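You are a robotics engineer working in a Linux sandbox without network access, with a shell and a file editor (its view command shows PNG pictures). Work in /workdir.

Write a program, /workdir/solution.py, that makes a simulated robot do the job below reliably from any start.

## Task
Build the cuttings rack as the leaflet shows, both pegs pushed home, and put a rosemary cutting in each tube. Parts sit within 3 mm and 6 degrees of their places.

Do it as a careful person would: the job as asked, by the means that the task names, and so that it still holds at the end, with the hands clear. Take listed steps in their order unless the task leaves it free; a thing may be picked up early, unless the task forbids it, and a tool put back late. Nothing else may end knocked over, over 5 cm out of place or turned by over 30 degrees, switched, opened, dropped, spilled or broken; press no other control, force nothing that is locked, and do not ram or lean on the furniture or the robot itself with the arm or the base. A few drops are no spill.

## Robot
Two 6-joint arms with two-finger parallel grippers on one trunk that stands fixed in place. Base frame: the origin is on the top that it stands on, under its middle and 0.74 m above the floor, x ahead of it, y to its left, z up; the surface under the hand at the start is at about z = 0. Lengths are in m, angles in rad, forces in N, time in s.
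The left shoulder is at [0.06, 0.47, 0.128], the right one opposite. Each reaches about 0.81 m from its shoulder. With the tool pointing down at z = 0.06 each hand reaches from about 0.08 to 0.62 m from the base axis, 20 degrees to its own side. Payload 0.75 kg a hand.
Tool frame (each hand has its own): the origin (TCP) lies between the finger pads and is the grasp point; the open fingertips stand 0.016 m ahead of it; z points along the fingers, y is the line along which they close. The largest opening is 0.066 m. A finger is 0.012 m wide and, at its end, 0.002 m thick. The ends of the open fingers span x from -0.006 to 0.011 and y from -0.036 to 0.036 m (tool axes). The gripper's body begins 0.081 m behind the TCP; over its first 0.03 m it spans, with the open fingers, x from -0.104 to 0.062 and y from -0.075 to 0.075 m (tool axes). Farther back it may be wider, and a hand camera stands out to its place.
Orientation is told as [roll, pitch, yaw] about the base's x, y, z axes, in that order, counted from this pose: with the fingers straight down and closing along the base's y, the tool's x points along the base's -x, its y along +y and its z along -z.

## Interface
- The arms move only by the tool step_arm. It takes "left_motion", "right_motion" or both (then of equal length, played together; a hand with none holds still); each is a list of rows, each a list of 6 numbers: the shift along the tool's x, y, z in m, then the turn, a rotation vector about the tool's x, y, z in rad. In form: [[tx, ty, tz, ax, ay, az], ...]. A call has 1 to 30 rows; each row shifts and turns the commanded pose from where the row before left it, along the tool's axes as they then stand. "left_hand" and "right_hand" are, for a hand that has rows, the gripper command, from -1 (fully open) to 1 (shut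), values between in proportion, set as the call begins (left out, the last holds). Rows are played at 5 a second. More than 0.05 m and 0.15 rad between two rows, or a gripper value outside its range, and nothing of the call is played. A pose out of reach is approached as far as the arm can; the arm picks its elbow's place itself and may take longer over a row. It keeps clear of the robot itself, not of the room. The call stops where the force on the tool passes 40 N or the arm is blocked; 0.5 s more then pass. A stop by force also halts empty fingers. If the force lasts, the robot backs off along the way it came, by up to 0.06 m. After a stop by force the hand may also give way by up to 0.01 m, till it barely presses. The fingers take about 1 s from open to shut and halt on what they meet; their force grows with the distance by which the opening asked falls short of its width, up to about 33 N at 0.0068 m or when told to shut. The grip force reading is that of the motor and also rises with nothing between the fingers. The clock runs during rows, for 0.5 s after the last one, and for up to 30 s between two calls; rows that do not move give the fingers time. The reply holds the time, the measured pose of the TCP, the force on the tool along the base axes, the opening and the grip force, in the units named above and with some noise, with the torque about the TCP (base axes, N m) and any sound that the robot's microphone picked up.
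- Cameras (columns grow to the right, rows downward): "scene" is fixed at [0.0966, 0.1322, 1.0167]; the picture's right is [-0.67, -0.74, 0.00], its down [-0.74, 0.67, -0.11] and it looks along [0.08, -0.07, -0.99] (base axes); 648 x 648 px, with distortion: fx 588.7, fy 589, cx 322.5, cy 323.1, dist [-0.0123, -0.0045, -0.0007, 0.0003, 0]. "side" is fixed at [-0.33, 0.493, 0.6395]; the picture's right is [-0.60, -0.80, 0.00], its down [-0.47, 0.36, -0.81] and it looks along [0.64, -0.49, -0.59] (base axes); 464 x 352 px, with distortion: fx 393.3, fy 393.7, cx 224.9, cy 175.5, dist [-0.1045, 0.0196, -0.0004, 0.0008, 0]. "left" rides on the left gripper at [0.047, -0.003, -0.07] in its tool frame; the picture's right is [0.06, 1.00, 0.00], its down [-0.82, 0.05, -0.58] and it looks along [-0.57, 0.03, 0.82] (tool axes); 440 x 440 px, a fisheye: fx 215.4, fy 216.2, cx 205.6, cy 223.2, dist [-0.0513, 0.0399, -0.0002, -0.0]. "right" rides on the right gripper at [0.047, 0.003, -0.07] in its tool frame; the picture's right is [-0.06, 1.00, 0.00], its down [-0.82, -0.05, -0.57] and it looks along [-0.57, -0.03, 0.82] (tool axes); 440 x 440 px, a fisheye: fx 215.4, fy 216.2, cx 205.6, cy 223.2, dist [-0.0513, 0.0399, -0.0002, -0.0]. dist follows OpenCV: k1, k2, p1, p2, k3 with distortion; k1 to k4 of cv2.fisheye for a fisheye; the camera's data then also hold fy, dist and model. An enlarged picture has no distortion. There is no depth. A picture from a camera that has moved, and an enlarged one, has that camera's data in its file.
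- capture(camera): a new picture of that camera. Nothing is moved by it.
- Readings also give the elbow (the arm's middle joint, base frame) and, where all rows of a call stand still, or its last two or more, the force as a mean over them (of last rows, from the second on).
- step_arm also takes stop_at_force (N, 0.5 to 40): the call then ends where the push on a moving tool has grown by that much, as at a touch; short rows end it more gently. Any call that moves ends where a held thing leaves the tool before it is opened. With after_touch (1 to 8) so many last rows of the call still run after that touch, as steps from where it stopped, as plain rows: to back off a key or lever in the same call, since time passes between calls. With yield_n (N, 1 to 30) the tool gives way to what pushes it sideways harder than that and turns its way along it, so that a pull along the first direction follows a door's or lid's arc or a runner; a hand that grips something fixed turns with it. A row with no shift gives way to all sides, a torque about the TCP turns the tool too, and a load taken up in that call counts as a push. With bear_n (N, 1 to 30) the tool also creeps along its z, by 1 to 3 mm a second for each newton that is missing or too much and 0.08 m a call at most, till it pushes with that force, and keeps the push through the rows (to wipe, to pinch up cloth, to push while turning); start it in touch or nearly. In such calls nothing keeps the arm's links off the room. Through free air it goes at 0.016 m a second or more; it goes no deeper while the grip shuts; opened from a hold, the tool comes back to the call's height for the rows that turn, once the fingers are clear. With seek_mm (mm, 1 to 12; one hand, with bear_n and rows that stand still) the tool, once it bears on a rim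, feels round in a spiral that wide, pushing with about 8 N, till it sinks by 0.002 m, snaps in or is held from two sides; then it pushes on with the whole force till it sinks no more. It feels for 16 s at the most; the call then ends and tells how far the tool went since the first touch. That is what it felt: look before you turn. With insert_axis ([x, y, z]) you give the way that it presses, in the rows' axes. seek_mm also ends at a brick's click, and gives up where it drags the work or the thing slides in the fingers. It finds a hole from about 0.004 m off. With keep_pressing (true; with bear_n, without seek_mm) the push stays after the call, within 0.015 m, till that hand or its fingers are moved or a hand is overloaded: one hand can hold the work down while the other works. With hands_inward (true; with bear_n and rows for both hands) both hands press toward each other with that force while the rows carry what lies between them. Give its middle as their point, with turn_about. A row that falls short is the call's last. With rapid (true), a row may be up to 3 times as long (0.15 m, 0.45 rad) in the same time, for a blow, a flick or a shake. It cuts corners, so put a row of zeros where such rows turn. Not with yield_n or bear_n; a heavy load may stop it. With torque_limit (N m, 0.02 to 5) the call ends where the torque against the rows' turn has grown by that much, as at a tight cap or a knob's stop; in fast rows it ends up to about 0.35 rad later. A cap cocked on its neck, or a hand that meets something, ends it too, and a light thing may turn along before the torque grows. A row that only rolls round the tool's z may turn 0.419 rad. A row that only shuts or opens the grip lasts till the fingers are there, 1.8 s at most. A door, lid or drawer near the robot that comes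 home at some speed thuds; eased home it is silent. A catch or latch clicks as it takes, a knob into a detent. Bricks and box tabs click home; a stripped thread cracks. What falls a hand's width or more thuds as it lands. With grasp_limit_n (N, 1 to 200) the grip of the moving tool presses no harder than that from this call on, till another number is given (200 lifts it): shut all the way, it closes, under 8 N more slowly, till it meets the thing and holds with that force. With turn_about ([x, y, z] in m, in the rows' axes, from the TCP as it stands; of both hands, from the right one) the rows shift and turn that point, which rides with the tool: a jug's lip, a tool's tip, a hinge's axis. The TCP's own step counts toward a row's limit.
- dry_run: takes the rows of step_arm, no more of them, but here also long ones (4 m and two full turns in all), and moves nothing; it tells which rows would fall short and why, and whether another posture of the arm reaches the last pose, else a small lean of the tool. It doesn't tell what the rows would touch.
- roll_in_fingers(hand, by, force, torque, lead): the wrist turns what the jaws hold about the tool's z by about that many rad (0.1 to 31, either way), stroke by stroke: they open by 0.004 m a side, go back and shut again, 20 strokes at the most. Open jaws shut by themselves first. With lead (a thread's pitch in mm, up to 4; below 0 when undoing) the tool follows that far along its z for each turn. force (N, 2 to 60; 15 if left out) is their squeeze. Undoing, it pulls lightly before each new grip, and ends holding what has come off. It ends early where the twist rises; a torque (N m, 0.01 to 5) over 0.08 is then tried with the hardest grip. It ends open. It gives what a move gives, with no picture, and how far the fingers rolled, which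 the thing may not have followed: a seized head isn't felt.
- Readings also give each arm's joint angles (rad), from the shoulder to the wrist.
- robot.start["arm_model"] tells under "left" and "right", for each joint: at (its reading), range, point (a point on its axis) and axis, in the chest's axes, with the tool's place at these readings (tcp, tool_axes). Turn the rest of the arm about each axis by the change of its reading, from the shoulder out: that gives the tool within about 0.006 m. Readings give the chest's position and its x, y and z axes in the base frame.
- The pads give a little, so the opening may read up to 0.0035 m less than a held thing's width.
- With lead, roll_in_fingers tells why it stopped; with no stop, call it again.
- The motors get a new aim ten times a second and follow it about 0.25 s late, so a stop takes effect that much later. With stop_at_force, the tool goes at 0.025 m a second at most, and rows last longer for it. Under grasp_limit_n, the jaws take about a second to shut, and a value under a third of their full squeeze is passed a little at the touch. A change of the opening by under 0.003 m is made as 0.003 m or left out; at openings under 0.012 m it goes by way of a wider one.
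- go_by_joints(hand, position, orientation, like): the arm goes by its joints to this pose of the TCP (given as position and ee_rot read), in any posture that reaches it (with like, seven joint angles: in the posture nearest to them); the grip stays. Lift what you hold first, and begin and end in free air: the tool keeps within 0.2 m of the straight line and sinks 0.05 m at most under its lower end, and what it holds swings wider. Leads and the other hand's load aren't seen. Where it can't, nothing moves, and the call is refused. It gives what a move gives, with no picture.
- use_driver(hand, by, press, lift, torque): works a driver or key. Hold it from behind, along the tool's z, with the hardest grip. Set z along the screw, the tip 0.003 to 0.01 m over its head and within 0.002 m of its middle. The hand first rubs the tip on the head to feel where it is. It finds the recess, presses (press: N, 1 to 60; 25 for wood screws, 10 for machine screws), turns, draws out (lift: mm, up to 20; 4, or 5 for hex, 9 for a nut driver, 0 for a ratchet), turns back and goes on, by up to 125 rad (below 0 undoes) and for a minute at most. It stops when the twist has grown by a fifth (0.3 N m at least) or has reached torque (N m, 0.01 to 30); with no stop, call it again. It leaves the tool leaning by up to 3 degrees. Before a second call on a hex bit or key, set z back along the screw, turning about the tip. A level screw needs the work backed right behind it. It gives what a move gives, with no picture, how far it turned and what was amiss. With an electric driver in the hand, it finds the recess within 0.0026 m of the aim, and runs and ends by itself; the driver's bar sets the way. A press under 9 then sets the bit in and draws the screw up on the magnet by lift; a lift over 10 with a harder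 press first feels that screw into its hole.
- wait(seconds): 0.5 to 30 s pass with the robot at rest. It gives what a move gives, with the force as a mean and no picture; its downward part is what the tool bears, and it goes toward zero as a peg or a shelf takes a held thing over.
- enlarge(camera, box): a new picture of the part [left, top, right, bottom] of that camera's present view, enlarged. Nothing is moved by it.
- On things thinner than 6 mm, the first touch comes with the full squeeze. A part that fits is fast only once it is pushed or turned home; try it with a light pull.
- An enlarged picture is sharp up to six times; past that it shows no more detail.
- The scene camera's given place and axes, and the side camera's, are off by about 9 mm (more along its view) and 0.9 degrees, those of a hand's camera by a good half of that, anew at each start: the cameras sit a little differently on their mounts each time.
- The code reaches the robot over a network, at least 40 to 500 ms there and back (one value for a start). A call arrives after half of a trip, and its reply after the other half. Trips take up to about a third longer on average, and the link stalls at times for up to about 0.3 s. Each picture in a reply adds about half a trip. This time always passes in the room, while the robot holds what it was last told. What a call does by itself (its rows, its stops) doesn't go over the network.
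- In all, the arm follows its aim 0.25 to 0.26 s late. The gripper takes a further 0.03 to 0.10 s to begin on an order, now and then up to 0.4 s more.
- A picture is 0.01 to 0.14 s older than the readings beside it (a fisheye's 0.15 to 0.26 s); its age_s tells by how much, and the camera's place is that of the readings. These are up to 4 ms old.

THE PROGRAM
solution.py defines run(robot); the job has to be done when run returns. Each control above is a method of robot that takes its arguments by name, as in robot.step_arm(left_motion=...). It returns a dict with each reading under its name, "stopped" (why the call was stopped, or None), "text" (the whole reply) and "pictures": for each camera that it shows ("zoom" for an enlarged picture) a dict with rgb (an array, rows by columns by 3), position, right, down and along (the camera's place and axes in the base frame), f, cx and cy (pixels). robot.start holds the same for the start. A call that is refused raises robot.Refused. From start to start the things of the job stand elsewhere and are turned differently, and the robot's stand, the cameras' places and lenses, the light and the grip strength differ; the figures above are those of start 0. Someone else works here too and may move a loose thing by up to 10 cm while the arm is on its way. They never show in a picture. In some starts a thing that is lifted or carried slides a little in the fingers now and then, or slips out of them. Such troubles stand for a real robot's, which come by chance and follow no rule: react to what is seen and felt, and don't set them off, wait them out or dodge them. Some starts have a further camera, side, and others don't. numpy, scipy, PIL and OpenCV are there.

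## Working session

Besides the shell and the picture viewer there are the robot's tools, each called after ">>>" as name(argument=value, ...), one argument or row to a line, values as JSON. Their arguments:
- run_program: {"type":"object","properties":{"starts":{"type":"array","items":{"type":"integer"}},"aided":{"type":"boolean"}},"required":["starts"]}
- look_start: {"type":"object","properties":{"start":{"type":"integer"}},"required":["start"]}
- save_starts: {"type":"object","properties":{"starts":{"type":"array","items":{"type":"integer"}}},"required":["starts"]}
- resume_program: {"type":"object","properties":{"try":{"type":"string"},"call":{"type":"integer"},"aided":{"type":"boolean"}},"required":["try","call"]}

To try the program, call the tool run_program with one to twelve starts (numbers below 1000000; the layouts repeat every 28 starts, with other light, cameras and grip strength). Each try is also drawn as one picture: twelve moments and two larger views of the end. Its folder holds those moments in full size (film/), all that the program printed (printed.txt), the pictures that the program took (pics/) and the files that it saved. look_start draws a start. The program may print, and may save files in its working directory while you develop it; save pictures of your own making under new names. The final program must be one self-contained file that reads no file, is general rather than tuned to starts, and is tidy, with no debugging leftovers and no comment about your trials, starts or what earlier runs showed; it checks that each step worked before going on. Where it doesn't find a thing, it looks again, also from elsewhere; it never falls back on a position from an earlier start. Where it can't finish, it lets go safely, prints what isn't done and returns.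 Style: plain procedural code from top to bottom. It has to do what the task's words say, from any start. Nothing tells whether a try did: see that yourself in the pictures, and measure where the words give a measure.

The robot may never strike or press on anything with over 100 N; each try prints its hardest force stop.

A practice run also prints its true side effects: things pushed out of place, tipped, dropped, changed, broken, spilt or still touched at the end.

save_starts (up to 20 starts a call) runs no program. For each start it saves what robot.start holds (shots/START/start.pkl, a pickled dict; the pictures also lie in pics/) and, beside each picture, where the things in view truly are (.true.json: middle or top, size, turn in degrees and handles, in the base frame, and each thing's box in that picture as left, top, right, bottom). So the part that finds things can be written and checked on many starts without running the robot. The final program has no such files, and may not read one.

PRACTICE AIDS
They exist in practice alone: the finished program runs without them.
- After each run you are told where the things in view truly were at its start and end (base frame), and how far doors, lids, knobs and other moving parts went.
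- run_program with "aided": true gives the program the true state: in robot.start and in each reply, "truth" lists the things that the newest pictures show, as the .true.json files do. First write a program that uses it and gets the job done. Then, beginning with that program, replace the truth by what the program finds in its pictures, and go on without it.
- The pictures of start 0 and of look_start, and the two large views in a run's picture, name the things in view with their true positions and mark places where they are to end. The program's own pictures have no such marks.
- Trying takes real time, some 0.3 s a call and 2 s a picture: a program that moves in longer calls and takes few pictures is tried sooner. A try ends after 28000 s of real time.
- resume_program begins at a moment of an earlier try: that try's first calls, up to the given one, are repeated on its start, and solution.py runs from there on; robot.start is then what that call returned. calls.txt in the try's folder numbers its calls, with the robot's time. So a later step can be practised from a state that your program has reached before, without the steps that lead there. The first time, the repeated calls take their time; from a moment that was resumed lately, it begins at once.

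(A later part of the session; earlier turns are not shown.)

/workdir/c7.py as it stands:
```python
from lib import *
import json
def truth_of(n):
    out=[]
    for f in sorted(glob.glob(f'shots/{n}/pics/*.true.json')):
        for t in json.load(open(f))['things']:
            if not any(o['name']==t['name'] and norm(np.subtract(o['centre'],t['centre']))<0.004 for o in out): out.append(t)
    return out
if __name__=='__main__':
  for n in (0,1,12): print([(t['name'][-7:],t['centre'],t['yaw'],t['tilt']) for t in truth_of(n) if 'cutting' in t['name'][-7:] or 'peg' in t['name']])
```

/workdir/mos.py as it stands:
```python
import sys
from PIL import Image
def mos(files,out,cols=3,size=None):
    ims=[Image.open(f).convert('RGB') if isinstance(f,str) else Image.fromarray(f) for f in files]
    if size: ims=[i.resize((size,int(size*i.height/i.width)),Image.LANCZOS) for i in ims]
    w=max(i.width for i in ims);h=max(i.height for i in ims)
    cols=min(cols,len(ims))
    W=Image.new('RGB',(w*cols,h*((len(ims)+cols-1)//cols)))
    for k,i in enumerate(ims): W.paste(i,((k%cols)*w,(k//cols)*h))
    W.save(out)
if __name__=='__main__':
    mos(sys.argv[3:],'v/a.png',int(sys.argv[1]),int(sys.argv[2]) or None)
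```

```bash
cd /workdir; cat src/p9*.py; cat lib.py
```

```text
# ---------------------------------------------------------------- measuring from the hand

def held_pose(arm):
    return tool_pose(arm) @ arm.in_tool


def in_hand(job):
    return [(arm.held.shape, held_pose(arm)) for arm in job.arms if arm.held]


def look_down(job, point, distance):
    """A picture of a point from above, taken by a free hand, from another side each time."""
    found = vantage(job, point, distance)
    if found is None:
        return None
    set_fingers(job, found[0], WIDEST)
    travel(job, *found)
    return hand_picture(job, found[0])


def look_at(job, arm, part, across):
    """Measures a loose part from the hand."""
    spread = doubt(across, 0.001, 0.006 if part.kind == "rail" else 0.025, min(0.15, across / size_of(part.shape)))
    score, T = appraise(job, [hand_picture(job, arm)], part.kind, part.pose, spread, [part])
    DEBUG('look', part.kind, score, (T - part.pose)[:3, 3] * 1000, np.degrees(rotvec(T[:3, :3] @ part.pose[:3, :3].T)))
    if score < 0.8 * ENOUGH[part.kind]:
        part.state = "lost"
        raise Setback(f"the {part.kind} is not where it was")
    moved, part.pose = norm((T - part.pose)[:3, 3]), T
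    if moved > 0.01:
        raise Setback(f"the {part.kind} has moved")


def slipped_out(arm):
    return arm.opening < min(arm.hold.width - 0.006, 0.012)


def measure_grip(job, arm, pic, swings=(0,)):
    """Measures how the held part sits in the fingers, in which it may have swung. Tells whether the picture shows it."""
    part, tool, fits = arm.held, tool_pose(arm, pic.q), []
    if slipped_out(arm):
        raise Setback(f"the {part.kind} has slipped out of the fingers")
    pad, turn = tool @ pose(p=arm.hold.pad), 0.03 if part.kind == "rail" else 0.08
    for swing in swings:
        T = pad @ pose(ry(swing)) @ inv(pad) @ tool @ arm.in_tool
        for wide in (0.5, 2.5):
            spread = np.array([0.003 * wide, 0.0007, 0.003 * wide, 0.015, turn * wide, 0.015])
            fit = fit_things([pic], [(part.shape, T)], solids(job), spread, pad)
            fits.append((fit.support * min(1, fit.count / 40) - 0.01 * wide - 0.05 * bool(swing), fit.change @ T))
    score, T = max(fits, key=lambda fit: fit[0])
    DEBUG('grip', part.kind, [round(float(f[0]), 2) for f in fits], fit.count, (inv(tool) @ T @ inv(arm.in_tool))[:3, 3] * 1000, np.degrees(rotvec((inv(tool) @ T @ inv(arm.in_tool))[:3, :3])))
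    if score > 0.8 * ENOUGH[part.kind]:
        arm.in_tool = inv(tool) @ T
    return score > 0.8 * ENOUGH[part.kind]


def check_grip(job, arm, pic):
    if not measure_grip(job, arm, pic) and not measure_grip(job, arm, pic, np.arange(-1.5, 1.6, 0.25)):
        raise Setback(f"the {arm.held.kind} is not in the fingers as it was")


def move_rack(job, T):
    """Notes a new pose of the base, and of the parts that are set in it."""
    job.base.pose = T
    for spot in job.places:
        if spot.part:
            spot.part.pose = T @ spot.pose


def measure_rack(job, pic):
    """Measures where the rack stands now. Tells whether the picture shows it about where it was."""
    move_rack(job, pose(rz(heading(job.base.pose)), job.base.pose[:3, 3] * [1, 1, 0]))
    firm = [job.base] + [spot.part for spot in job.places[:3] if spot.part]
    fit = fit_things([pic], [(part.shape, part.pose) for part in firm], solids(job, firm) + in_hand(job),
                     doubt(0.003, 0.0015, 0.002, 0.02))
    DEBUG('rack', fit.support, fit.count, fit.x * [3, 3, 1.5, 0.11, 0.11, 1.1])
    if fit.support > 0.42:
        move_rack(job, fit.change @ job.base.pose)
    return fit.support > 0.42


def measure_seat(job, pic, spot):
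    """How well a picture shows a part in or over its place, and that part's pose counted from the place."""
    goal, fits = job.base.pose @ spot.pose, []
    for height in {"tube": (0, 0.007, 0.014, 0.088), "rail": (0, 0.008, 0.017, 0.035)}.get(spot.kind, (0, 0.006, 0.012)):
        spread = doubt(0.002, 0.002, 0.015, 0.015)
        score, T = appraise(job, [pic], spot.kind, goal @ pose(p=UP * height), spread, [spot.part])
        fits.append((score - 0.04 * (height > 0), inv(goal) @ T))
    DEBUG('seat', spot.kind, [round(float(f[0]), 2) for f in fits], max(fits, key=lambda fit: fit[0])[1], np.degrees(rotvec(max(fits, key=lambda fit: fit[0])[1][:3, :3])))
    return max(fits, key=lambda fit: fit[0])


def check_seats(job, spots, pic=None):
    """Checks that parts sit in their places. Those in doubt are looked at from other sides before they are given up."""
    doubtful, looks = [(spot, 0.0, np.eye(4)) for spot in spots if spot.part], 0
    for _ in range(3 + len(doubtful) // 3):
        if doubtful:
            pic = pic or look_down(job, middle_of(doubtful[0][0].part.shape, doubtful[0][0].part.pose), 0.22)
        if pic and measure_rack(job, pic):
            looks += 1
            seen = [max(old, (old[0], *measure_seat(job, pic, old[0])), key=lambda fit: fit[1]) for old in doubtful]
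            doubtful = [(spot, score, off) for spot, score, off in seen[1:] + seen[:1]
                        if score < 0.8 * ENOUGH[spot.kind] or norm(off[:2, 3]) > 0.003 or angle(off[:3, 2], UP) > 0.09
                        or abs(off[2, 3]) > (0.015 if spot.kind == "peg" else 0.0025)]
        pic = None
    if doubtful and looks < 2:
        raise Setback("the rack is not where it was")
    for spot, score, off in doubtful:
        spot.part.state = "loose" if score > 0.8 * ENOUGH[spot.kind] else "lost"
        spot.part.pose, spot.part = job.base.pose @ spot.pose @ off, None
    if doubtful:
        raise Setback(f"a {doubtful[0][0].kind} does not sit in its place")


# ---------------------------------------------------------------- handling

SQUEEZE = {"upright": 30, "rail": 30, "peg": 30, "tube": 14, "cutting": 10}
TIPS = {"upright": [(0, 0, 0)], "rail": [(x * MM, 0, 0) for x in SLOTS], "peg": [(0, 0, -0.052)], "tube": [(0, 0, 0)],
        "cutting": [(0, 0, -0.01)]}
# The way in, in mm above the seat. Each run of stages begins over an edge on which the part may catch.
RUNS = {"upright": [(19, 13, 9)], "rail": [(40, 34, 30), (30, 24, 20), (20, 13), (13, 7)],
        "peg": [(45, 41, 37, 33), (33, 29, 25, 20), (20, 15, 10, 6)],
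        "tube": [(95, 89, 85), (85, 74, 55, 35, 25, 19), (19, 13, 9)], "cutting": [(13, 7, 3)]}


def pick_up(job, choice):
    """Looks at the chosen part from near by, grips it, lifts it and checks that it came along."""
    arm, hold, part = choice.arm, choice.hold, choice.pick.parts[0]
    part.pose = choice.pick.pose
    part.tried.append((arm.name, hold))
    set_fingers(job, arm, WIDEST)
    travel(job, arm, joints_for(arm, backed(part.pose @ inv(hold.in_tool), LOOK_BACK)))
    look_at(job, arm, part, 0.004)
    set_fingers(job, arm, choice.pick.opening)
    slide(job, arm, backed(part.pose @ inv(hold.in_tool), 0.03))
    look_at(job, arm, part, 0.0015)
    for back in (0.018, 0.008, 0.0):
        slide(job, arm, backed(part.pose @ inv(hold.in_tool), back))
    miss = apply(inv(tool_pose(arm)) @ part.pose @ inv(hold.in_tool), hold.pad) - hold.pad
    DEBUG('arrive', miss * 1000)
    if norm(miss) > 0.005:
        raise Setback(f"the fingers did not get round the {part.kind}")
    set_fingers(job, arm, 0.0, grasp_limit_n=SQUEEZE[part.kind])
    DEBUG('closed', arm.opening * 1000)
    if not hold.width - 0.006 < arm.opening < hold.width + 0.004:
        set_fingers(job, arm, choice.pick.opening)
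        raise Setback(f"the fingers did not close on the {part.kind}")
    arm.held, arm.hold, arm.in_tool, arm.goes, part.state = part, hold, shifted(hold.in_tool, miss * [1, 0, 1]), 0, "held"
    slide(job, arm, shifted(tool_pose(arm), way_out(job, part.kind, part.pose)))
    check_grip(job, arm, hand_picture(job, arm))


def let_go(job, arm, opening):
    """Opens the fingers without a jerk and draws the hand back."""
    arm.held.pose = held_pose(arm)
    drive(job, arm, [arm.q])
    set_fingers(job, arm, opening)
    arm.held.state, arm.held = "loose", None
    slide(job, arm, backed(tool_pose(arm), LOOK_BACK))
    set_fingers(job, arm, WIDEST)


def lay_down(job, arm, goals):
    """Puts the held part down at the best of the goals and looks where it has come to rest."""
    part, put = arm.held, cheapest(job, arm, puts(arm.held.kind, goals, arm.in_tool), arm.hold.width, 60.0)
    if put.pose is None:
        raise Setback(f"the {part.kind} cannot be put down from this grip")
    travel(job, arm, joints_for(arm, shifted(put.pose, way_out(job, part.kind, put.pose)) @ inv(arm.in_tool)))
    measure_grip(job, arm, hand_picture(job, arm))
    for height in (0.015, 0.006, 0.0):
        slide(job, arm, shifted(put.pose, height * UP) @ inv(arm.in_tool))
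    let_go(job, arm, put.opening)
    part.pose = put.pose
    look_at(job, arm, part, 0.004)


def put_aside(job, arm):
    """Frees a hand: its part goes on the table, lying or standing, or else back to where it was taken from."""
    part = arm.held
    rests = [RESTS[part.kind], np.eye(4)] if part.kind in ("upright", "tube") else [RESTS[part.kind]]
    lay_down(job, arm, resting_goals(job, part.kind, rests) + [(part.pose, way_out(job, part.kind, part.pose), 10.0)])


def take_aim(job, arm, spot, local):
    """Measures the held part, the rack and the parts that are to take it. Gives the pose where it is to end."""
    pic = hand_picture(job, arm)
    check_grip(job, arm, pic)
    if not measure_rack(job, pic):
        raise Setback("the rack is not where it was")
    goal = job.base.pose @ local
    takers = [other.part for other in job.places if other.kind == spot.into
              and ("rail" in (spot.kind, spot.into) or other.pose[0, 3] == spot.pose[0, 3])]
    if not takers:
        return goal
    fit = fit_things([pic], [(part.shape, part.pose) for part in takers], solids(job, takers) + in_hand(job),
                     doubt(0.001, 0.0005, 0.003, 0.004), pose(p=apply(goal, TIPS[spot.kind]).mean(0)))
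    DEBUG('taker', fit.support, fit.count, fit.x * [1, 1, 0.5, 0.17, 0.17, 0.23])
    return fit.change @ goal if fit.support > 0.8 * ENOUGH[spot.into] else goal


def given_way(job, kind, goal, height):
    """Where a place is while its part goes in: the uprights lean away from a peg, as far as their play lets them."""
    pivot, lean = job.base.pose @ pose(p=(0, 0.023, 0.024)), 0.06 * np.clip((0.038 - height) / 0.011, 0, 1)
    return pivot @ pose(rx(-lean)) @ inv(pivot) @ goal if kind == "peg" else goal


def progress(job, arm, goal, height):
    """How far the held part lags behind a height over its place, and by how much its tips miss sideways."""
    tips = np.array(TIPS[arm.held.kind])
    off = apply(inv(given_way(job, arm.held.kind, goal, height)) @ held_pose(arm), tips) - tips
    return off[:, 2].max() - height, norm(off[:, :2]).max()


def bring(job, arm, goal, height, touching=False):
    """Takes the held part to a height over its place. Gives its progress."""
    target = given_way(job, arm.held.kind, goal, height) @ pose(p=UP * height)
    slide(job, arm, target @ inv(arm.in_tool), 0.3 if touching else 0.4, touching)
    DEBUG('bring', height * 1000, 'T' if touching else 'F', (inv(target) @ held_pose(arm))[:3, 3] * 1000, np.array(progress(job, arm, goal, height)) * 1000, job.robot.last[arm.name + '_force'] @ goal[:3, :3])
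    return progress(job, arm, goal, height)


def line_up(job, arm, goal, height):
    """Comes to a height over the place from a little higher, anew until the held part is well in line."""
    for again in range(4):
        if again:
            bring(job, arm, goal, height + 0.009)
        bring(job, arm, goal, height + 0.004)
        if bring(job, arm, goal, height)[1] < 0.001 + 0.0002 * again:
            return


def feed(job, arm, spot, local):
    """Feeds the held part in by short stages, which bounds the push. Where it catches, it is tried a little aside."""
    goal = take_aim(job, arm, spot, local)
    for run_of_stages in RUNS[spot.kind]:
        top, *stages = np.array(run_of_stages) * MM
        for attempt in range(10):
            aside = pose(p=0.00045 * np.sqrt(attempt) * rz(2.4 * attempt)[:, 0])
            if top > spot.mouth or attempt:
                bring(job, arm, goal @ aside, top + 0.009, attempt > 0)
                goal = take_aim(job, arm, spot, local) if top > spot.mouth else goal
                line_up(job, arm, goal @ aside, top)
            for stage in stages:
                if bring(job, arm, goal @ aside, stage, True)[0] > 0.0035:
                    break
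            measure_grip(job, arm, hand_picture(job, arm))
            if progress(job, arm, goal, stages[-1])[0] < 0.0028:
                break
            DEBUG('caught', spot.kind, progress(job, arm, goal, 0)[0] * 1000)
        else:
            bring(job, arm, goal, top + 0.009, True)
            raise Setback(f"the {spot.kind} does not go in")
    return goal


def set_in(job, arm, spot):
    """Takes the held part to its place, feeds it in, presses it home, lets it go and checks its seat."""
    part, put = arm.held, cheapest(job, arm, puts(spot.kind, [goal_of(job, spot)], arm.in_tool), arm.hold.width, 60.0)
    arm.goes += 1
    if put.pose is None:
        raise Setback(f"the {spot.kind} cannot be set in from this grip")
    local = inv(job.base.pose) @ put.pose
    travel(job, arm, joints_for(arm, put.pose @ pose(p=UP * (spot.depth + HOVER)) @ inv(arm.in_tool)))
    goal = feed(job, arm, spot, local)
    bring(job, arm, goal, 0.003, True)
    for depth in (0.002, 0.005):
        bring(job, arm, goal, -depth, True)
        measure_grip(job, arm, hand_picture(job, arm))
        if progress(job, arm, goal, 0.0)[0] < 0.0007:
            break
    if spot.kind == "peg":
        slide(job, arm, goal @ inv(arm.in_tool), 0.1, True)
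    let_go(job, arm, put.opening)
    part.state, part.pose, spot.part = "set", goal, part
    check_seats(job, [spot], hand_picture(job, arm))


def press_home(job, spot):
    """Looks how far a peg stands out, and pushes it home with the shut fingers. Tells whether that was needed."""
    near = goal_of(job, spot)[0] @ pose(p=0.008 * UP)
    options = [(cheapest(job, arm, puts("peg", [(near, near[:3, 2] * 0.012, hold.cost)], hold.in_tool), 0, 40.0), arm, hold)
               for hold in PRESSES for arm in job.arms]
    put, arm, hold = min(options, key=lambda option: option[0].cost)
    DEBUG('press', arm.name, put.cost, [k for k, h in enumerate(PRESSES) if h is hold])
    if put.pose is None:
        raise Setback("no hand gets at a peg's head")
    local = inv(job.base.pose) @ put.pose @ pose(p=-0.008 * UP)

    def tool_at(height):
        return job.base.pose @ local @ pose(p=UP * height) @ inv(hold.in_tool)

    set_fingers(job, arm, WIDEST)
    travel(job, arm, joints_for(arm, backed(tool_at(0.008), LOOK_BACK)))
    for pushes in range(5):
        pic = hand_picture(job, arm)
        score, off = measure_seat(job, pic, spot) if measure_rack(job, pic) else (0.0, None)
        if score < 0.8 * ENOUGH["peg"]:
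            raise Setback("a peg is not to be seen in its place")
        if off[2, 3] < 0.001 + 0.00025 * pushes:
            return pushes > 0
        set_fingers(job, arm, 0.0, grasp_limit_n=10)
        for height in (0.012, 0.006, 0.003):
            slide(job, arm, tool_at(off[2, 3] + height))
        for height in (off[2, 3] / 2, -0.0015 * (pushes + 1), 0.004):
            slide(job, arm, tool_at(height), 0.1, True)
            DEBUG('push', height * 1000, (inv(tool_at(0) @ hold.in_tool) @ tool_pose(arm) @ hold.in_tool)[:3, 3] * 1000)
        slide(job, arm, backed(tool_at(0.008), LOOK_BACK))
        set_fingers(job, arm, WIDEST)
    raise Setback("a peg does not go home")


def secure_pegs(job):
    """Pushes both pegs home, and looks again, as a push on one may shake the other."""
    for _ in range(3):
        if not any([press_home(job, spot) for spot in job.places if spot.kind == "peg"]):
            return


import sys,glob,pickle,time; sys.path.insert(0,'/workdir')
for f in sorted(glob.glob('/workdir/src/p*.py')): exec(compile(open(f).read(),f,'exec'))
from mos import mos
np.set_printoptions(precision=3,suppress=True,linewidth=200)
class Lazy(dict):
    def __missing__(s,k):
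        if k=='rgb': return cv2.imread(s['file'])[...,::-1].copy()
        raise KeyError(k)
def load(d):
    S,L=pickle.load(open(f'/workdir/runs/{d}/log.pkl','rb'))
    P=[(r['pictures'],k) for n,_,r in L if n!='mark' for k in r.get('pictures',{})]
    if P and 'rgb' not in P[0][0][P[0][1]]:
        F=sorted(glob.glob(f'/workdir/runs/{d}/pics/*.png'),key=lambda f:int(f.split('/')[-1].split('_')[0]))[-len(P):]
        for (p,k),f in zip(P,F):
            assert f.endswith(k+'.png'),(f,k); p[k]=Lazy(p[k],file=f)
    return S,L
class Replay:
    def __init__(s,L): s.it=iter([e for e in L if e[0] in('enlarge','capture')])
    def enlarge(s,**k): return next(s.it)[2]
    capture=enlarge
def job_for(S,L):
    job=Record(robot=Replay(L),places=rack_places(),arms=[make_arm(S,'left',-1),make_arm(S,'right',1)],parts=[],height_doubt=0.01,rng=np.random.default_rng(0),last_seen=np.array([0.3,0,0]),clutter=np.ones(GRID_SIZE),lenses={k:make_picture(v) for k,v in S['pictures'].items()})
    for a in job.arms: a.parked=True
    return job
def draw(pic,things,others=(),scale=1,im=None):
    if im is None: im=cv2.resize(np.ascontiguousarray(pic.rgb),None,fx=scale,fy=scale,interpolation=cv2.INTER_CUBIC)
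    for shape,T in things:
        P,U,N=visible_edges(pic,pic.camera,shape,T,[*others,*[t for t in things if t[1] is not T]])
        if not len(P): continue
        off,st=edge_offsets(Record(pic=pic,pixels=U,normals=N),1.0)
        for u,o,s in zip(U,off,st):
            cv2.circle(im,tuple(int(round(((c+0.5)*scale-0.5)*16)) for c in u),10,(0,255,0) if abs(o)<1 and s>0.12 else (255,0,255),-1,cv2.LINE_AA,4)
    return im
def yaw(T): return np.degrees(np.arctan2(T[1,0],T[0,0]))

NAMES={'base':'slate base','rail':'oak rail','upright':'oak upright','peg':'walnut peg','tube':'clear tube','cutting':'corked cutting'}
def miss(truth,kind,T):
    c=[np.array(t['centre']) for t in truth if t['name']==NAMES.get(kind)]
    if not c: return np.zeros(3)
    d=middle_of(SHAPES[kind],T)-np.array(c); return d[norm(d).argmin()]*1000
def DEBUG(*a): pass
def hand_pics(job,L,zoom=False):
    out={'left':[],'right':[]}
    for n,k,r in L:
        if r and 'left_position' in r: note(job,r)
        elif r and k.get('camera') in out and (n=='capture' or zoom):
            arm=job.arms[k['camera']=='right']; pic=make_picture(list(r['pictures'].values())[0]); pic.q,pic.opening=arm.q,arm.opening
            out[arm.name].append(seat(arm,pic))
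    return out
def first_survey(job,pic):
    for i,kind in enumerate(WANTED):
        find(job,pic,kind)
        if i==3: level_scene_camera(job,pic)
def states(d,only=None):
    """(call number, tag, state, last hand picture) for each mark"""
    S,L=load(d); n=0; last=None; out=[]; truth=None
    for name,k,r in L:
        if name=='mark':
            pic=None
            if last and (only is None or n in only):
                a=Record(**r['arms'][last[0]=='right']); pic=make_picture(last[1]); pic.q,pic.opening=last[2] if last[2] is not None else a.q,a.opening; seat(a,pic)
            out.append(Record(n=n,tag=k,state=r,pic=pic,arm=pic and a,truth=truth))
        else:
            n+=1
            if r.get('truth'): truth=r['truth']
            if k.get('camera') in('left','right'): last=(k['camera'],list(r['pictures'].values())[0],None)
    return out
def things_of(m):
    T=[(SHAPES[k],P) for k,s,P in m.state['parts'] if s in('loose','set')]
    if m.arm.held: T.append((SHAPES[m.arm.held],tool_pose(m.arm)@m.arm.in_tool))
    return T
def job_at(d,n):
    m=[m for m in states(d,[n]) if m.n==n][-1]; J=pickle.load(open(f'/workdir/runs/{d}/job.pkl','rb'))
    job=Record(robot=None,arms=[Record(**a) for a in m.state['arms']],places=rack_places(),height_doubt=0.001,lenses=J.lenses,clutter=J.clutter,rng=np.random.default_rng(0),last_seen=np.array([0.3,0,0]),
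        parts=[Record(kind=k,shape=SHAPES[k],state=s,pose=T,tried=[]) for k,s,T in m.state['parts']])
    job.base=[p for p in job.parts if p.kind=='base'][0]
    for a in job.arms:
        if a.held: a.held=[p for p in job.parts if p.state=='held' and p.kind==a.held][0]
    for s in job.places:
        for p in job.parts:
            if p.state=='set' and p.kind==s.kind and norm((job.base.pose@s.pose-p.pose)[:3,3])<0.02: s.part=p
    return job,m
```

```bash
cd /workdir; ls runs | tail -30; ls shots | head -40; ls shots/11 shots/11/pics; cat shots/11/pics/000_scene.true.json | head -c 5000; cat c8.py c12.py q2.py
```

```text
008_start13
008_start14
008_start16
008_start20
008_start21
008_start25
009_start0
009_start1
010_start0
010_start1
011_start2
011_start3
012_start2
013_start2
013_start3
014_start2
015_start2
016_start2
016_start3
016_start4
016_start7
017_start7
018_start7
019_start11
019_start18
019_start2
019_start3
019_start8
019_start9
020_start3
0
1
10
11
12
13
14
15
16
17
18
19
2
20
21
22
23
24
25
26
27
3
4
5
6
7
8
9
shots/11:
pics
start.pkl

shots/11/pics:
000_left.json
000_left.png
000_left.true.json
000_right.json
000_right.png
000_right.true.json
000_scene.json
000_scene.png
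000_scene.true.json
000_side.json
000_side.png
000_side.true.json
{"time_s": 0.0, "things": [{"name": "slate base", "centre": [0.201, 0.036, 0.012], "size": [0.3, 0.09, 0.024], "yaw": -89.0, "tilt": 0, "foot_top_z": [0.0, 0.024], "box": [208, 275, 377, 449]}, {"name": "oak rail", "centre": [0.391, 0.007, 0.008], "size": [0.3, 0.05, 0.016], "yaw": -90.0, "tilt": 0, "foot_top_z": [0.0, 0.016], "box": [148, 204, 295, 349]}, {"name": "oak upright", "centre": [0.376, 0.215, 0.081], "size": [0.016, 0.046, 0.113], "yaw": -90.0, "tilt": 0, "foot_top_z": [0.024, 0.137], "box": [102, 341, 147, 379]}, {"name": "walnut peg", "centre": [0.248, 0.226, 0.05], "size": [0.02, 0.08, 0.02], "yaw": -93.0, "tilt": 0, "foot_top_z": [0.04, 0.06], "box": [165, 406, 207, 449]}, {"name": "clear tube", "centre": [0.226, 0.275, 0.067], "size": [0.025, 0.025, 0.125], "yaw": -90.0, "tilt": 0, "foot_top_z": [0.004, 0.129], "box": [147, 447, 182, 470]}, {"name": "clear tube", "centre": [0.286, 0.275, 0.067], "size": [0.025, 0.025, 0.125], "yaw": -90.0, "tilt": 0, "foot_top_z": [0.004, 0.129], "box": [117, 417, 154, 443]}, {"name": "clear tube", "centre": [0.346, 0.275, 0.067], "size": [0.025, 0.025, 0.125], "yaw": -90.0, "tilt": 0, "foot_top_z": [0.004, 0.129], "box": [88, 388, 127, 415]}, {"name": "clear tube", "centre": [0.406, 0.275, 0.067], "size": [0.025, 0.025, 0.125], "yaw": -90.0, "tilt": 0, "foot_top_z": [0.004, 0.129], "box": [60, 361, 101, 390]}, {"name": "oak upright", "centre": [0.376, -0.215, 0.091], "size": [0.016, 0.046, 0.113], "yaw": -90.0, "tilt": 0, "foot_top_z": [0.034, 0.147], "box": [304, 144, 332, 190]}, {"name": "walnut peg", "centre": [0.261, -0.228, 0.06], "size": [0.02, 0.08, 0.02], "yaw": -87.0, "tilt": 0, "foot_top_z": [0.05, 0.07], "box": [355, 198, 399, 233]}, {"name": "corked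 cutting", "centre": [0.074, -0.178, 0.015], "size": [0.029, 0.029, 0.097], "yaw": 63.0, "tilt": 90, "foot_top_z": [0.0, 0.029], "box": [422, 286, 453, 343]}, {"name": "corked cutting", "centre": [0.296, -0.169, 0.015], "size": [0.029, 0.029, 0.097], "yaw": -102.0, "tilt": 90, "foot_top_z": [0.0, 0.029], "box": [318, 215, 357, 262]}, {"name": "corked cutting", "centre": [0.209, -0.356, 0.015], "size": [0.029, 0.029, 0.097], "yaw": -70.0, "tilt": 90, "foot_top_z": [0.0, 0.029], "box": [418, 183, 474, 207]}, {"name": "corked cutting", "centre": [0.439, -0.107, 0.014], "size": [0.029, 0.029, 0.097], "yaw": 179.0, "tilt": 90, "foot_top_z": [-0.006, 0.034], "box": [226, 194, 268, 232]}, {"name": "rack leaflet", "centre": [0.553, 0.01, 0.133], "size": [0.42, 0.193, 0.265], "yaw": -90.0, "tilt": 0, "foot_top_z": [0.0, 0.265], "box": [-7, 13, 279, 339]}, {"name": "water tank", "centre": [0.399, -0.405, 0.05], "size": [0.059, 0.059, 0.1], "yaw": -90.0, "tilt": 0, "foot_top_z": [0.0, 0.1], "box": [363, 86, 400, 131]}]}from lib import *
from c7 import truth_of
def true_job(n):
    S=pickle.load(open(f'shots/{n}/start.pkl','rb')); job=job_for(S,[]); tr=truth_of(n); filled=np.zeros(GRID_SIZE,bool)
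    pts=GRID_LOW + GRID_STEP * np.moveaxis(np.indices(GRID_SIZE), 0, -1)
    def add(kind,R,c): 
        sh=SHAPES[kind]; job.parts.append(Record(kind=kind,shape=sh,pose=pose(R,np.array(c)-R@((sh.low+sh.high)/2)),state='loose',tried=[]))
    ups=[t for t in tr if t['name']=='oak upright']; H={}
    for t in ups:
        left=t['centre'][2]<0.085; H[left]=np.array(t['centre'])*[1,1,0]+([-0.06,0.03,0] if left else [-0.06,-0.03,0])
    for left in (True,False):
        if left not in H: H[left]=H[not left]+[0,0.49 if left else -0.49,0]
        R=rz(-np.pi/2); k='tube holder' if left else 'cutting holder'; add(k,R,H[left]+[0,0,0.02 if left else 0.025]); h=job.parts[-1]
        for kind in ('upright','tube'):
            for at in STOCKED.get((k,kind),[]): job.parts.append(Record(kind=kind,shape=SHAPES[kind],pose=h.pose@pose(p=np.array(at)*MM),state='loose',tried=[]))
    for t in tr:
        a=np.radians(t['yaw'])
        if t['name']=='slate base': add('base',rz(a),t['centre']); job.base=job.parts[-1]; job.base.state='set'
        if t['name']=='oak rail': add('rail',rz(a),t['centre'])
        if t['name']=='walnut peg': add('peg',rz(a-np.pi/2)@ry(np.pi/2),t['centre'])
        if t['name']=='corked cutting': add('cutting',rz(a-np.pi/2)@ry(np.pi/2) if t['tilt']>45 else np.eye(3),[*t['centre'][:2],0.0145 if t['tilt']>45 else t['centre'][2]])
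        if t['name']=='water tank': filled|=(norm(pts[...,:2]-t['centre'][:2])<0.04)&(pts[...,2]<0.12)
    yc=(H[True][1]+H[False][1])/2; x0=H[True][0]+0.175
    filled|=(pts[...,0]>x0)&(np.abs(pts[...,1]-yc)<0.19)
    job.clutter = GRID_STEP * np.where(filled, 0.5 - distance_transform_edt(filled), distance_transform_edt(~filled) - 0.5)
    return job
if __name__=='__main__':
  for n in map(int,sys.argv[1:]):
    job=true_job(n); t=time.time(); out=[]; spots=rack_places()
    while spots:
        kind=spots[0].kind; same=[s for s in spots if s.kind==kind]
        spot=min(same,key=lambda s:(job.base.pose@s.pose)[1,3]*(1 if kind=='tube' else -1)); spots=[s for s in spots if s is not spot]
        parts=[p for p in job.parts if p.kind==kind and p.state=='loose']
        if not parts: out.append('-'); continue
        b=plan(job,parts,[goal_of(job,spot)])
        if b.arm is None: out.append(kind[0].upper()+'!!'+str([middle_of(p.shape,p.pose)[:2].round(2).tolist() for p in parts])); p=parts[0]
        else:
            lean=round(np.degrees(angle(b.hold.in_tool[:3,2],-UP))); out.append(f'{kind[0]}{b.arm.name[0].upper()}{lean}:{b.cost:.1f}'); p=b.pick.parts[0]
        p.pose=job.base.pose@spot.pose; p.state='set'
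    print(n,' '.join(out),'%.0fs'%(time.time()-t),flush=True)
from c8 import *
def nxt(job):
    empty = [spot for spot in job.places if spot.part is None]
    alike = [spot for spot in empty if spot.kind == empty[0].kind]
    return min(alike, key=lambda spot: goal_of(job, spot)[0][1, 3] * (1 if spot.kind == "tube" else -1), default=None)
for n in map(int,sys.argv[1:]):
    job=true_job(n); t=time.time(); out=[]
    while (spot:=nxt(job)):
        kind=spot.kind; parts=loose(job,kind)
        if not parts: out.append('-'); spot.part=make_part(kind,np.eye(4)); continue
        b=plan(job,parts,[goal_of(job,spot)],SETTING_GRIPS,30); t0=time.time()
        r=plan_shift(job,parts,spot,b.cost-2) if b.cost>3.5 else Record(arm=None)
        if r.arm:
            out.append(f'[{b.cost:.1f}->{r.arm.name[0].upper()}{round(np.degrees(angle(r.hold.in_tool[:3,2],-UP)))}w{r.hold.width*1000:.0f}:{r.cost:.1f} {time.time()-t0:.0f}s]'); r.pick.parts[0].pose=r.put.pose; continue
        if b.arm is None: out.append(kind[0].upper()+'!!'+str([middle_of(p.shape,p.pose)[:2].round(2).tolist() for p in parts])); p=parts[0]
        else:
            lean=round(np.degrees(angle(b.hold.in_tool[:3,2],-UP)))
            if b.cost>2.5 or kind=='cutting': out.append(f'{kind[0]}{b.arm.name[0].upper()}{lean}:{b.cost:.1f}')
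            p=b.pick.parts[0]
        p.pose=job.base.pose@spot.pose; p.state='set'; spot.part=p
    for spot in job.places[3:5]:
        o=[(cheapest(job,a,puts('peg',[(goal_of(job,spot)[0]@pose(p=0.008*UP),goal_of(job,spot)[0][:3,2]*0.01,h.cost)],h.in_tool),0,30).cost,a.name[0],k) for k,h in enumerate(PRESSES) for a in job.arms]
        out.append('press %.1f%s%d'%min(o))
    print(n,' '.join(out),'%.0fs'%(time.time()-t),flush=True)
from lib import *
ims=[]
for d in sys.argv[1:]:
    J=pickle.load(open(f'runs/{d}/job.pkl','rb')); H=(J.clutter<0).sum(2)
    im=cv2.applyColorMap((H*8).clip(0,255).astype(np.uint8),cv2.COLORMAP_JET)[...,::-1]; im[H==0]=0
    im=cv2.resize(np.ascontiguousarray(im[::-1,::-1]),None,fx=6,fy=6,interpolation=cv2.INTER_NEAREST)
    px=lambda p:(int((GRID_SIZE[1]-0.5-(p[1]-GRID_LOW[1])/0.01)*6),int((GRID_SIZE[0]-0.5-(p[0]-GRID_LOW[0])/0.01)*6))
    S,L=load(d)
    for t in S['truth']:
        cv2.circle(im,px(t['centre']),3,(255,255,255),-1); cv2.putText(im,t['name'].split()[-1][:4],px(t['centre']),0,0.35,(255,255,255),1)
        if t['name'] in('water tank','rack leaflet'): print(t)
    cv2.putText(im,d,(5,20),0,0.6,(255,255,0),1); ims.append(im)
mos(ims,'v/a.png',2)
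```

View /workdir/start0/pics/000_scene.png

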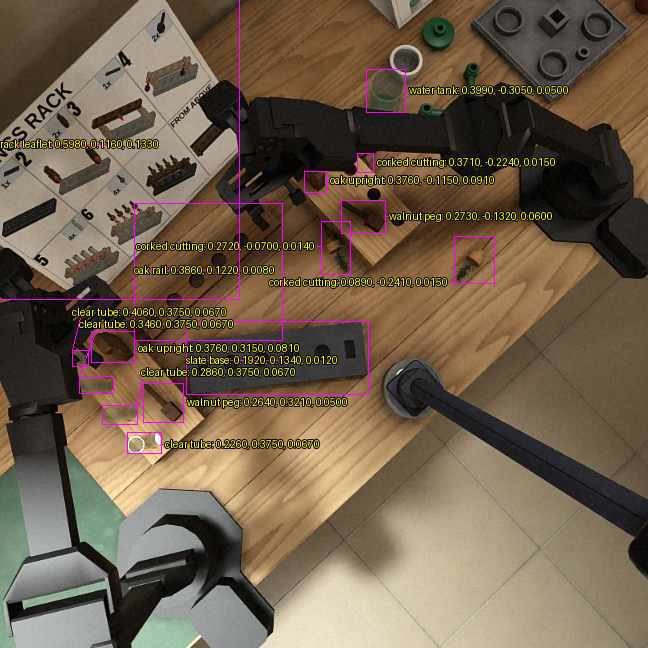

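```bash
cd /workdir; cat c7.py | head -30; cat > d1.py <<'E'
from lib import *
from c7 import truth_of
for n in range(28):
    tr=truth_of(n); g=lambda nm:[t for t in tr if t['name']==nm]
    s=lambda t:'(%.3f,%.3f)y%d'%(*t['centre'][:2],t['yaw'])
    print(n,'base',*map(s,g('slate base')),'leaf',*[s(t)+str(t['size']) for t in g('rack leaflet')],'tank',*[s(t)+str(t['size']) for t in g('water tank')],'up',*map(s,g('oak upright')),'\n     cut',*[s(t)+('' if t['tilt']>45 else 'STAND') for t in g('corked cutting')], set(t['name'] for t in tr)-{'slate base','rack leaflet','water tank','oak upright','corked cutting','oak rail','walnut peg','clear tube'})
E
python d1.py
```

```text
from lib import *
import json
def truth_of(n):
    out=[]
    for f in sorted(glob.glob(f'shots/{n}/pics/*.true.json')):
        for t in json.load(open(f))['things']:
            if not any(o['name']==t['name'] and norm(np.subtract(o['centre'],t['centre']))<0.004 for o in out): out.append(t)
    return out
if __name__=='__main__':
  for n in (0,1,12): print([(t['name'][-7:],t['centre'],t['yaw'],t['tilt']) for t in truth_of(n) if 'cutting' in t['name'][-7:] or 'peg' in t['name']])
0 base (0.192,0.134)y54 leaf (0.598,0.116)y-85[0.42, 0.193, 0.265] tank (0.399,-0.305)y-90[0.059, 0.059, 0.1] up (0.376,0.315)y-90 (0.376,-0.115)y-90 
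     cut (0.272,-0.070)y-105 (0.466,-0.162)y-158 (0.371,-0.224)y76 (0.089,-0.241)y-172 set()
1 base (0.275,0.048)y98 leaf tank up (0.326,0.265)y-90 (0.326,-0.165)y-90 
     cut (0.313,-0.267)y-79 (0.029,-0.150)y85 (0.123,-0.297)y106 (0.112,-0.211)y163 {'tank lid', 'tank strainer'}
2 base (0.262,0.131)y-73 leaf (0.611,0.070)y-89[0.42, 0.193, 0.265] tank (0.399,-0.305)y-90[0.059, 0.059, 0.1] up (0.376,0.315)y-90 (0.376,-0.115)y-90 
     cut (0.065,-0.240)y157 (0.260,-0.303)y-178 (0.485,-0.208)y-170 (0.149,-0.198)y122 set()
3 base (0.256,0.050)y-90 leaf (0.580,0.108)y-97[0.42, 0.193, 0.265] tank (0.399,-0.355)y-90[0.059, 0.059, 0.1] up (0.376,0.265)y-90 (0.376,-0.165)y-90 
     cut (0.320,-0.306)y-117 (0.136,-0.104)y-11 (0.503,-0.219)y-175 (0.211,-0.310)y99 set()
4 base (0.265,0.118)y-87 leaf (0.557,0.135)y-95[0.42, 0.193, 0.265] tank (0.399,-0.305)y-90[0.059, 0.059, 0.1] up (0.376,0.315)y-90 (0.376,-0.115)y-90 
     cut (0.134,-0.019)y-54 (0.152,-0.275)y-53 (0.071,-0.114)y102 (0.484,-0.180)y-143 set()
5 base (0.181,0.007)y60 leaf (0.608,0.059)y-87[0.42, 0.193, 0.265] tank (0.399,-0.405)y-90[0.059, 0.059, 0.1] up (0.376,0.215)y-90 (0.376,-0.215)y-90 
     cut (0.298,-0.361)y107 (0.080,0.002)y147 (0.081,-0.268)y-152 (0.475,-0.110)y151 set()
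6 base (0.285,0.108)y-95 leaf (0.560,0.072)y-92[0.42, 0.193, 0.265] tank (0.399,-0.305)y-90[0.059, 0.059, 0.1] up (0.376,0.315)y-90 (0.376,-0.115)y-90 
     cut (0.161,-0.057)y-31 (0.121,0.087)y-153 (0.147,-0.143)y-177 (0.247,-0.294)y-104 set()
7 base (0.282,-0.103)y-94 leaf (0.581,-0.114)y-90[0.42, 0.193, 0.265] tank (0.399,-0.505)y-90[0.059, 0.059, 0.1] up (0.376,0.115)y-90 (0.376,-0.315)y-90 
     cut (0.473,-0.456)y-10 (0.196,-0.082)y-55 (0.072,-0.141)y-119 (0.293,-0.483)y137 set()
8 base (0.228,0.037)y-89 leaf tank up (0.326,0.265)y-90 (0.326,-0.165)y-90 
     cut (0.121,-0.222)y23 (0.462,-0.235)y156 (0.015,-0.270)y78 (0.254,-0.318)y68 {'tank lid', 'tank strainer'}
9 base (0.196,0.008)y58 leaf (0.581,0.033)y-93[0.42, 0.193, 0.265] tank (0.399,-0.405)y-90[0.059, 0.059, 0.1] up (0.376,0.215)y-90 (0.376,-0.215)y-90 
     cut (0.489,-0.252)y-115 (0.238,-0.413)y-174 (0.160,-0.191)y-83 (0.153,-0.246)y57 set()
10 base (0.277,0.004)y-97 leaf (0.585,-0.095)y-89[0.42, 0.193, 0.265] tank (0.399,-0.405)y-90[0.059, 0.059, 0.1] up (0.376,0.215)y-90 (0.376,-0.215)y-90 
     cut (0.075,-0.249)y-127 (0.139,-0.176)y177 (0.318,-0.370)y4 (0.371,-0.331)y-77 set()
11 base (0.201,0.036)y-89 leaf (0.553,0.010)y-90[0.42, 0.193, 0.265] tank (0.399,-0.405)y-90[0.059, 0.059, 0.1] up (0.376,0.215)y-90 (0.376,-0.215)y-90 
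     cut (0.074,-0.178)y63 (0.296,-0.169)y-102 (0.209,-0.356)y-70 (0.439,-0.107)y179 set()
12 base (0.172,0.194)y134 leaf tank up (0.376,0.415)y-90 (0.376,-0.015)y-90 
     cut (0.085,-0.028)y8 (0.286,-0.075)y-90STAND (0.549,-0.038)y-106 (0.176,-0.162)y-125 {'tank lid', 'waterer leaflet'}
13 base (0.196,-0.013)y70 leaf (0.565,0.058)y-94[0.42, 0.193, 0.265] tank (0.399,-0.405)y-90[0.059, 0.059, 0.1] up (0.376,0.215)y-90 (0.376,-0.215)y-90 
     cut (0.023,-0.280)y156 (0.143,-0.254)y-171 (0.324,-0.330)y57 (0.429,-0.345)y-131 set()
14 base (0.135,0.068)y98 leaf (0.553,-0.089)y-86[0.42, 0.193, 0.265] tank (0.399,-0.405)y-90[0.059, 0.059, 0.1] up (0.376,0.215)y-90 (0.376,-0.215)y-90 
     cut (0.106,-0.159)y108 (0.102,-0.341)y-125 (0.269,-0.347)y42 (0.167,-0.262)y-33 set()
15 base (0.165,0.076)y-106 leaf (0.590,0.146)y-85[0.42, 0.193, 0.265] tank (0.399,-0.305)y-90[0.059, 0.059, 0.1] up (0.376,0.315)y-90 (0.376,-0.115)y-90 
     cut (0.209,-0.265)y-9 (0.159,-0.152)y-28 (0.041,-0.219)y-105 (0.423,-0.237)y86 set()
16 base (0.168,0.005)y111 leaf (0.560,0.025)y-96[0.42, 0.193, 0.265] tank (0.399,-0.405)y-90[0.059, 0.059, 0.1] up (0.376,0.215)y-90 (0.376,-0.215)y-90 
     cut (0.295,-0.318)y-87 (0.312,0.003)y-50 (0.135,-0.231)y155 (0.457,-0.268)y21 set()
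17 base (0.296,0.108)y-78 leaf (0.580,0.125)y-88[0.42, 0.193, 0.265] tank (0.399,-0.305)y-90[0.059, 0.059, 0.1] up (0.376,0.315)y-90 (0.376,-0.115)y-90 
     cut (0.500,-0.187)y140 (0.158,-0.063)y-105 (0.057,-0.190)y68 (0.289,-0.220)y-106 set()
18 base (0.214,0.038)y-93 leaf tank up (0.326,0.265)y-90 (0.326,-0.165)y-90 
     cut (0.091,0.083)y125 (0.241,-0.275)y67 (0.065,-0.108)y13 (0.517,-0.199)y179 {'tank lid', 'tank strainer'}
19 base (0.260,0.069)y95 leaf (0.568,0.056)y-89[0.42, 0.193, 0.265] tank (0.399,-0.305)y-90[0.059, 0.059, 0.1] up (0.376,0.315)y-90 (0.376,-0.115)y-90 
     cut (0.147,0.169)y0 (0.118,-0.002)y-24 (0.110,-0.259)y-64 (0.346,-0.240)y-52 set()
20 base (0.272,0.012)y-92 leaf (0.565,0.055)y-95[0.42, 0.193, 0.265] tank (0.399,-0.405)y-90[0.059, 0.059, 0.1] up (0.376,0.215)y-90 (0.376,-0.215)y-90 
     cut (0.231,-0.320)y-103 (0.123,0.030)y126 (0.303,-0.332)y-124 (0.466,-0.375)y2 set()
21 base (0.169,0.002)y77 leaf (0.559,0.093)y-94[0.42, 0.193, 0.265] tank (0.399,-0.405)y-90[0.059, 0.059, 0.1] up (0.376,0.215)y-90 (0.376,-0.215)y-90 
     cut (0.305,-0.356)y97 (0.484,-0.194)y-161 (0.142,-0.259)y30 (0.365,-0.339)y-99 set()
22 base (0.139,0.192)y75 leaf tank up (0.376,0.415)y-90 (0.376,-0.015)y-90 
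     cut (0.301,0.079)y82 (0.165,-0.073)y38 (0.571,-0.093)y-33 (0.256,-0.167)y-175 {'tank lid', 'waterer base'}
23 base (0.152,0.198)y-121 leaf tank up (0.376,0.415)y-90 (0.376,-0.015)y-90 
     cut (0.266,-0.221)y82 (0.540,-0.060)y76 (0.170,-0.025)y-22 (0.153,-0.152)y-138 {'tank lid', 'waterer leaflet'}
24 base (0.186,0.069)y120 leaf (0.588,0.013)y-96[0.42, 0.193, 0.265] tank (0.399,-0.355)y-90[0.059, 0.059, 0.1] up (0.376,0.265)y-90 (0.376,-0.165)y-90 
     cut (0.013,-0.142)y72 (0.209,-0.296)y123 (0.532,-0.283)y-6 (0.462,-0.282)y115 set()
25 base (0.222,0.000)y81 leaf (0.592,0.096)y-91[0.42, 0.193, 0.265] tank (0.399,-0.405)y-90[0.059, 0.059, 0.1] up (0.376,0.215)y-90 (0.376,-0.215)y-90 
     cut (0.170,-0.263)y-23 (0.474,-0.260)y-137 (0.407,-0.335)y84 (0.331,-0.326)y-75 set()
26 base (0.256,0.000)y-90 leaf (0.602,0.037)y-89[0.42, 0.193, 0.265] tank (0.399,-0.405)y-90[0.059, 0.059, 0.1] up (0.376,0.215)y-90 (0.376,-0.215)y-90 
     cut (0.354,-0.111)y29 (0.121,-0.023)y54 (0.122,-0.104)y-131 (0.467,-0.291)y166 set()
27 base (0.256,0.100)y-90 leaf (0.576,0.006)y-91[0.42, 0.193, 0.265] tank (0.399,-0.305)y-90[0.059, 0.059, 0.1] up (0.376,0.315)y-90 (0.376,-0.115)y-90 
     cut (0.240,-0.277)y-139 (0.148,0.119)y-151 (0.179,-0.281)y-101 (0.113,-0.023)y43 set()
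```

```bash
cd /workdir; cat mos.py; python - <<'E'
from lib import *
ims=[cv2.imread(f'shots/{n}/pics/000_scene.png')[...,::-1] for n in (1,8,12,18,22,23)]
mos(ims,'v/a.png',3)
from c7 import truth_of
for n in (1,8,12,18,22,23):
    print(n,[(t['name'],t['centre'],t['size'],t['yaw']) for t in truth_of(n) if t['name'].startswith(('tank','water'))])
E
```

```text
import sys
from PIL import Image
def mos(files,out,cols=3,size=None):
    ims=[Image.open(f).convert('RGB') if isinstance(f,str) else Image.fromarray(f) for f in files]
    if size: ims=[i.resize((size,int(size*i.height/i.width)),Image.LANCZOS) for i in ims]
    w=max(i.width for i in ims);h=max(i.height for i in ims)
    cols=min(cols,len(ims))
    W=Image.new('RGB',(w*cols,h*((len(ims)+cols-1)//cols)))
    for k,i in enumerate(ims): W.paste(i,((k%cols)*w,(k//cols)*h))
    W.save(out)
if __name__=='__main__':
    mos(sys.argv[3:],'v/a.png',int(sys.argv[1]),int(sys.argv[2]) or None)
1 [('tank strainer', [0.384, -0.445, 0.016], [0.059, 0.059, 0.031], -90.0), ('tank lid', [0.389, -0.535, 0.015], [0.059, 0.059, 0.03], -90.0)]
8 [('tank strainer', [0.384, -0.445, 0.016], [0.059, 0.059, 0.031], -90.0), ('tank lid', [0.389, -0.535, 0.015], [0.059, 0.059, 0.03], -90.0)]
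12 [('waterer leaflet', [0.593, -0.55, 0.133], [0.42, 0.193, 0.265], -90.0), ('tank lid', [0.439, -0.385, 0.015], [0.059, 0.059, 0.03], -90.0)]
18 [('tank strainer', [0.384, -0.445, 0.016], [0.059, 0.059, 0.031], -90.0), ('tank lid', [0.389, -0.535, 0.015], [0.059, 0.059, 0.03], -90.0)]
22 [('tank lid', [0.439, -0.385, 0.015], [0.059, 0.059, 0.03], -90.0), ('waterer base', [0.309, -0.55, 0.022], [0.21, 0.21, 0.044], -90.0)]
23 [('tank lid', [0.439, -0.385, 0.015], [0.059, 0.059, 0.03], -90.0), ('waterer leaflet', [0.593, -0.55, 0.133], [0.42, 0.193, 0.265], -90.0)]
```

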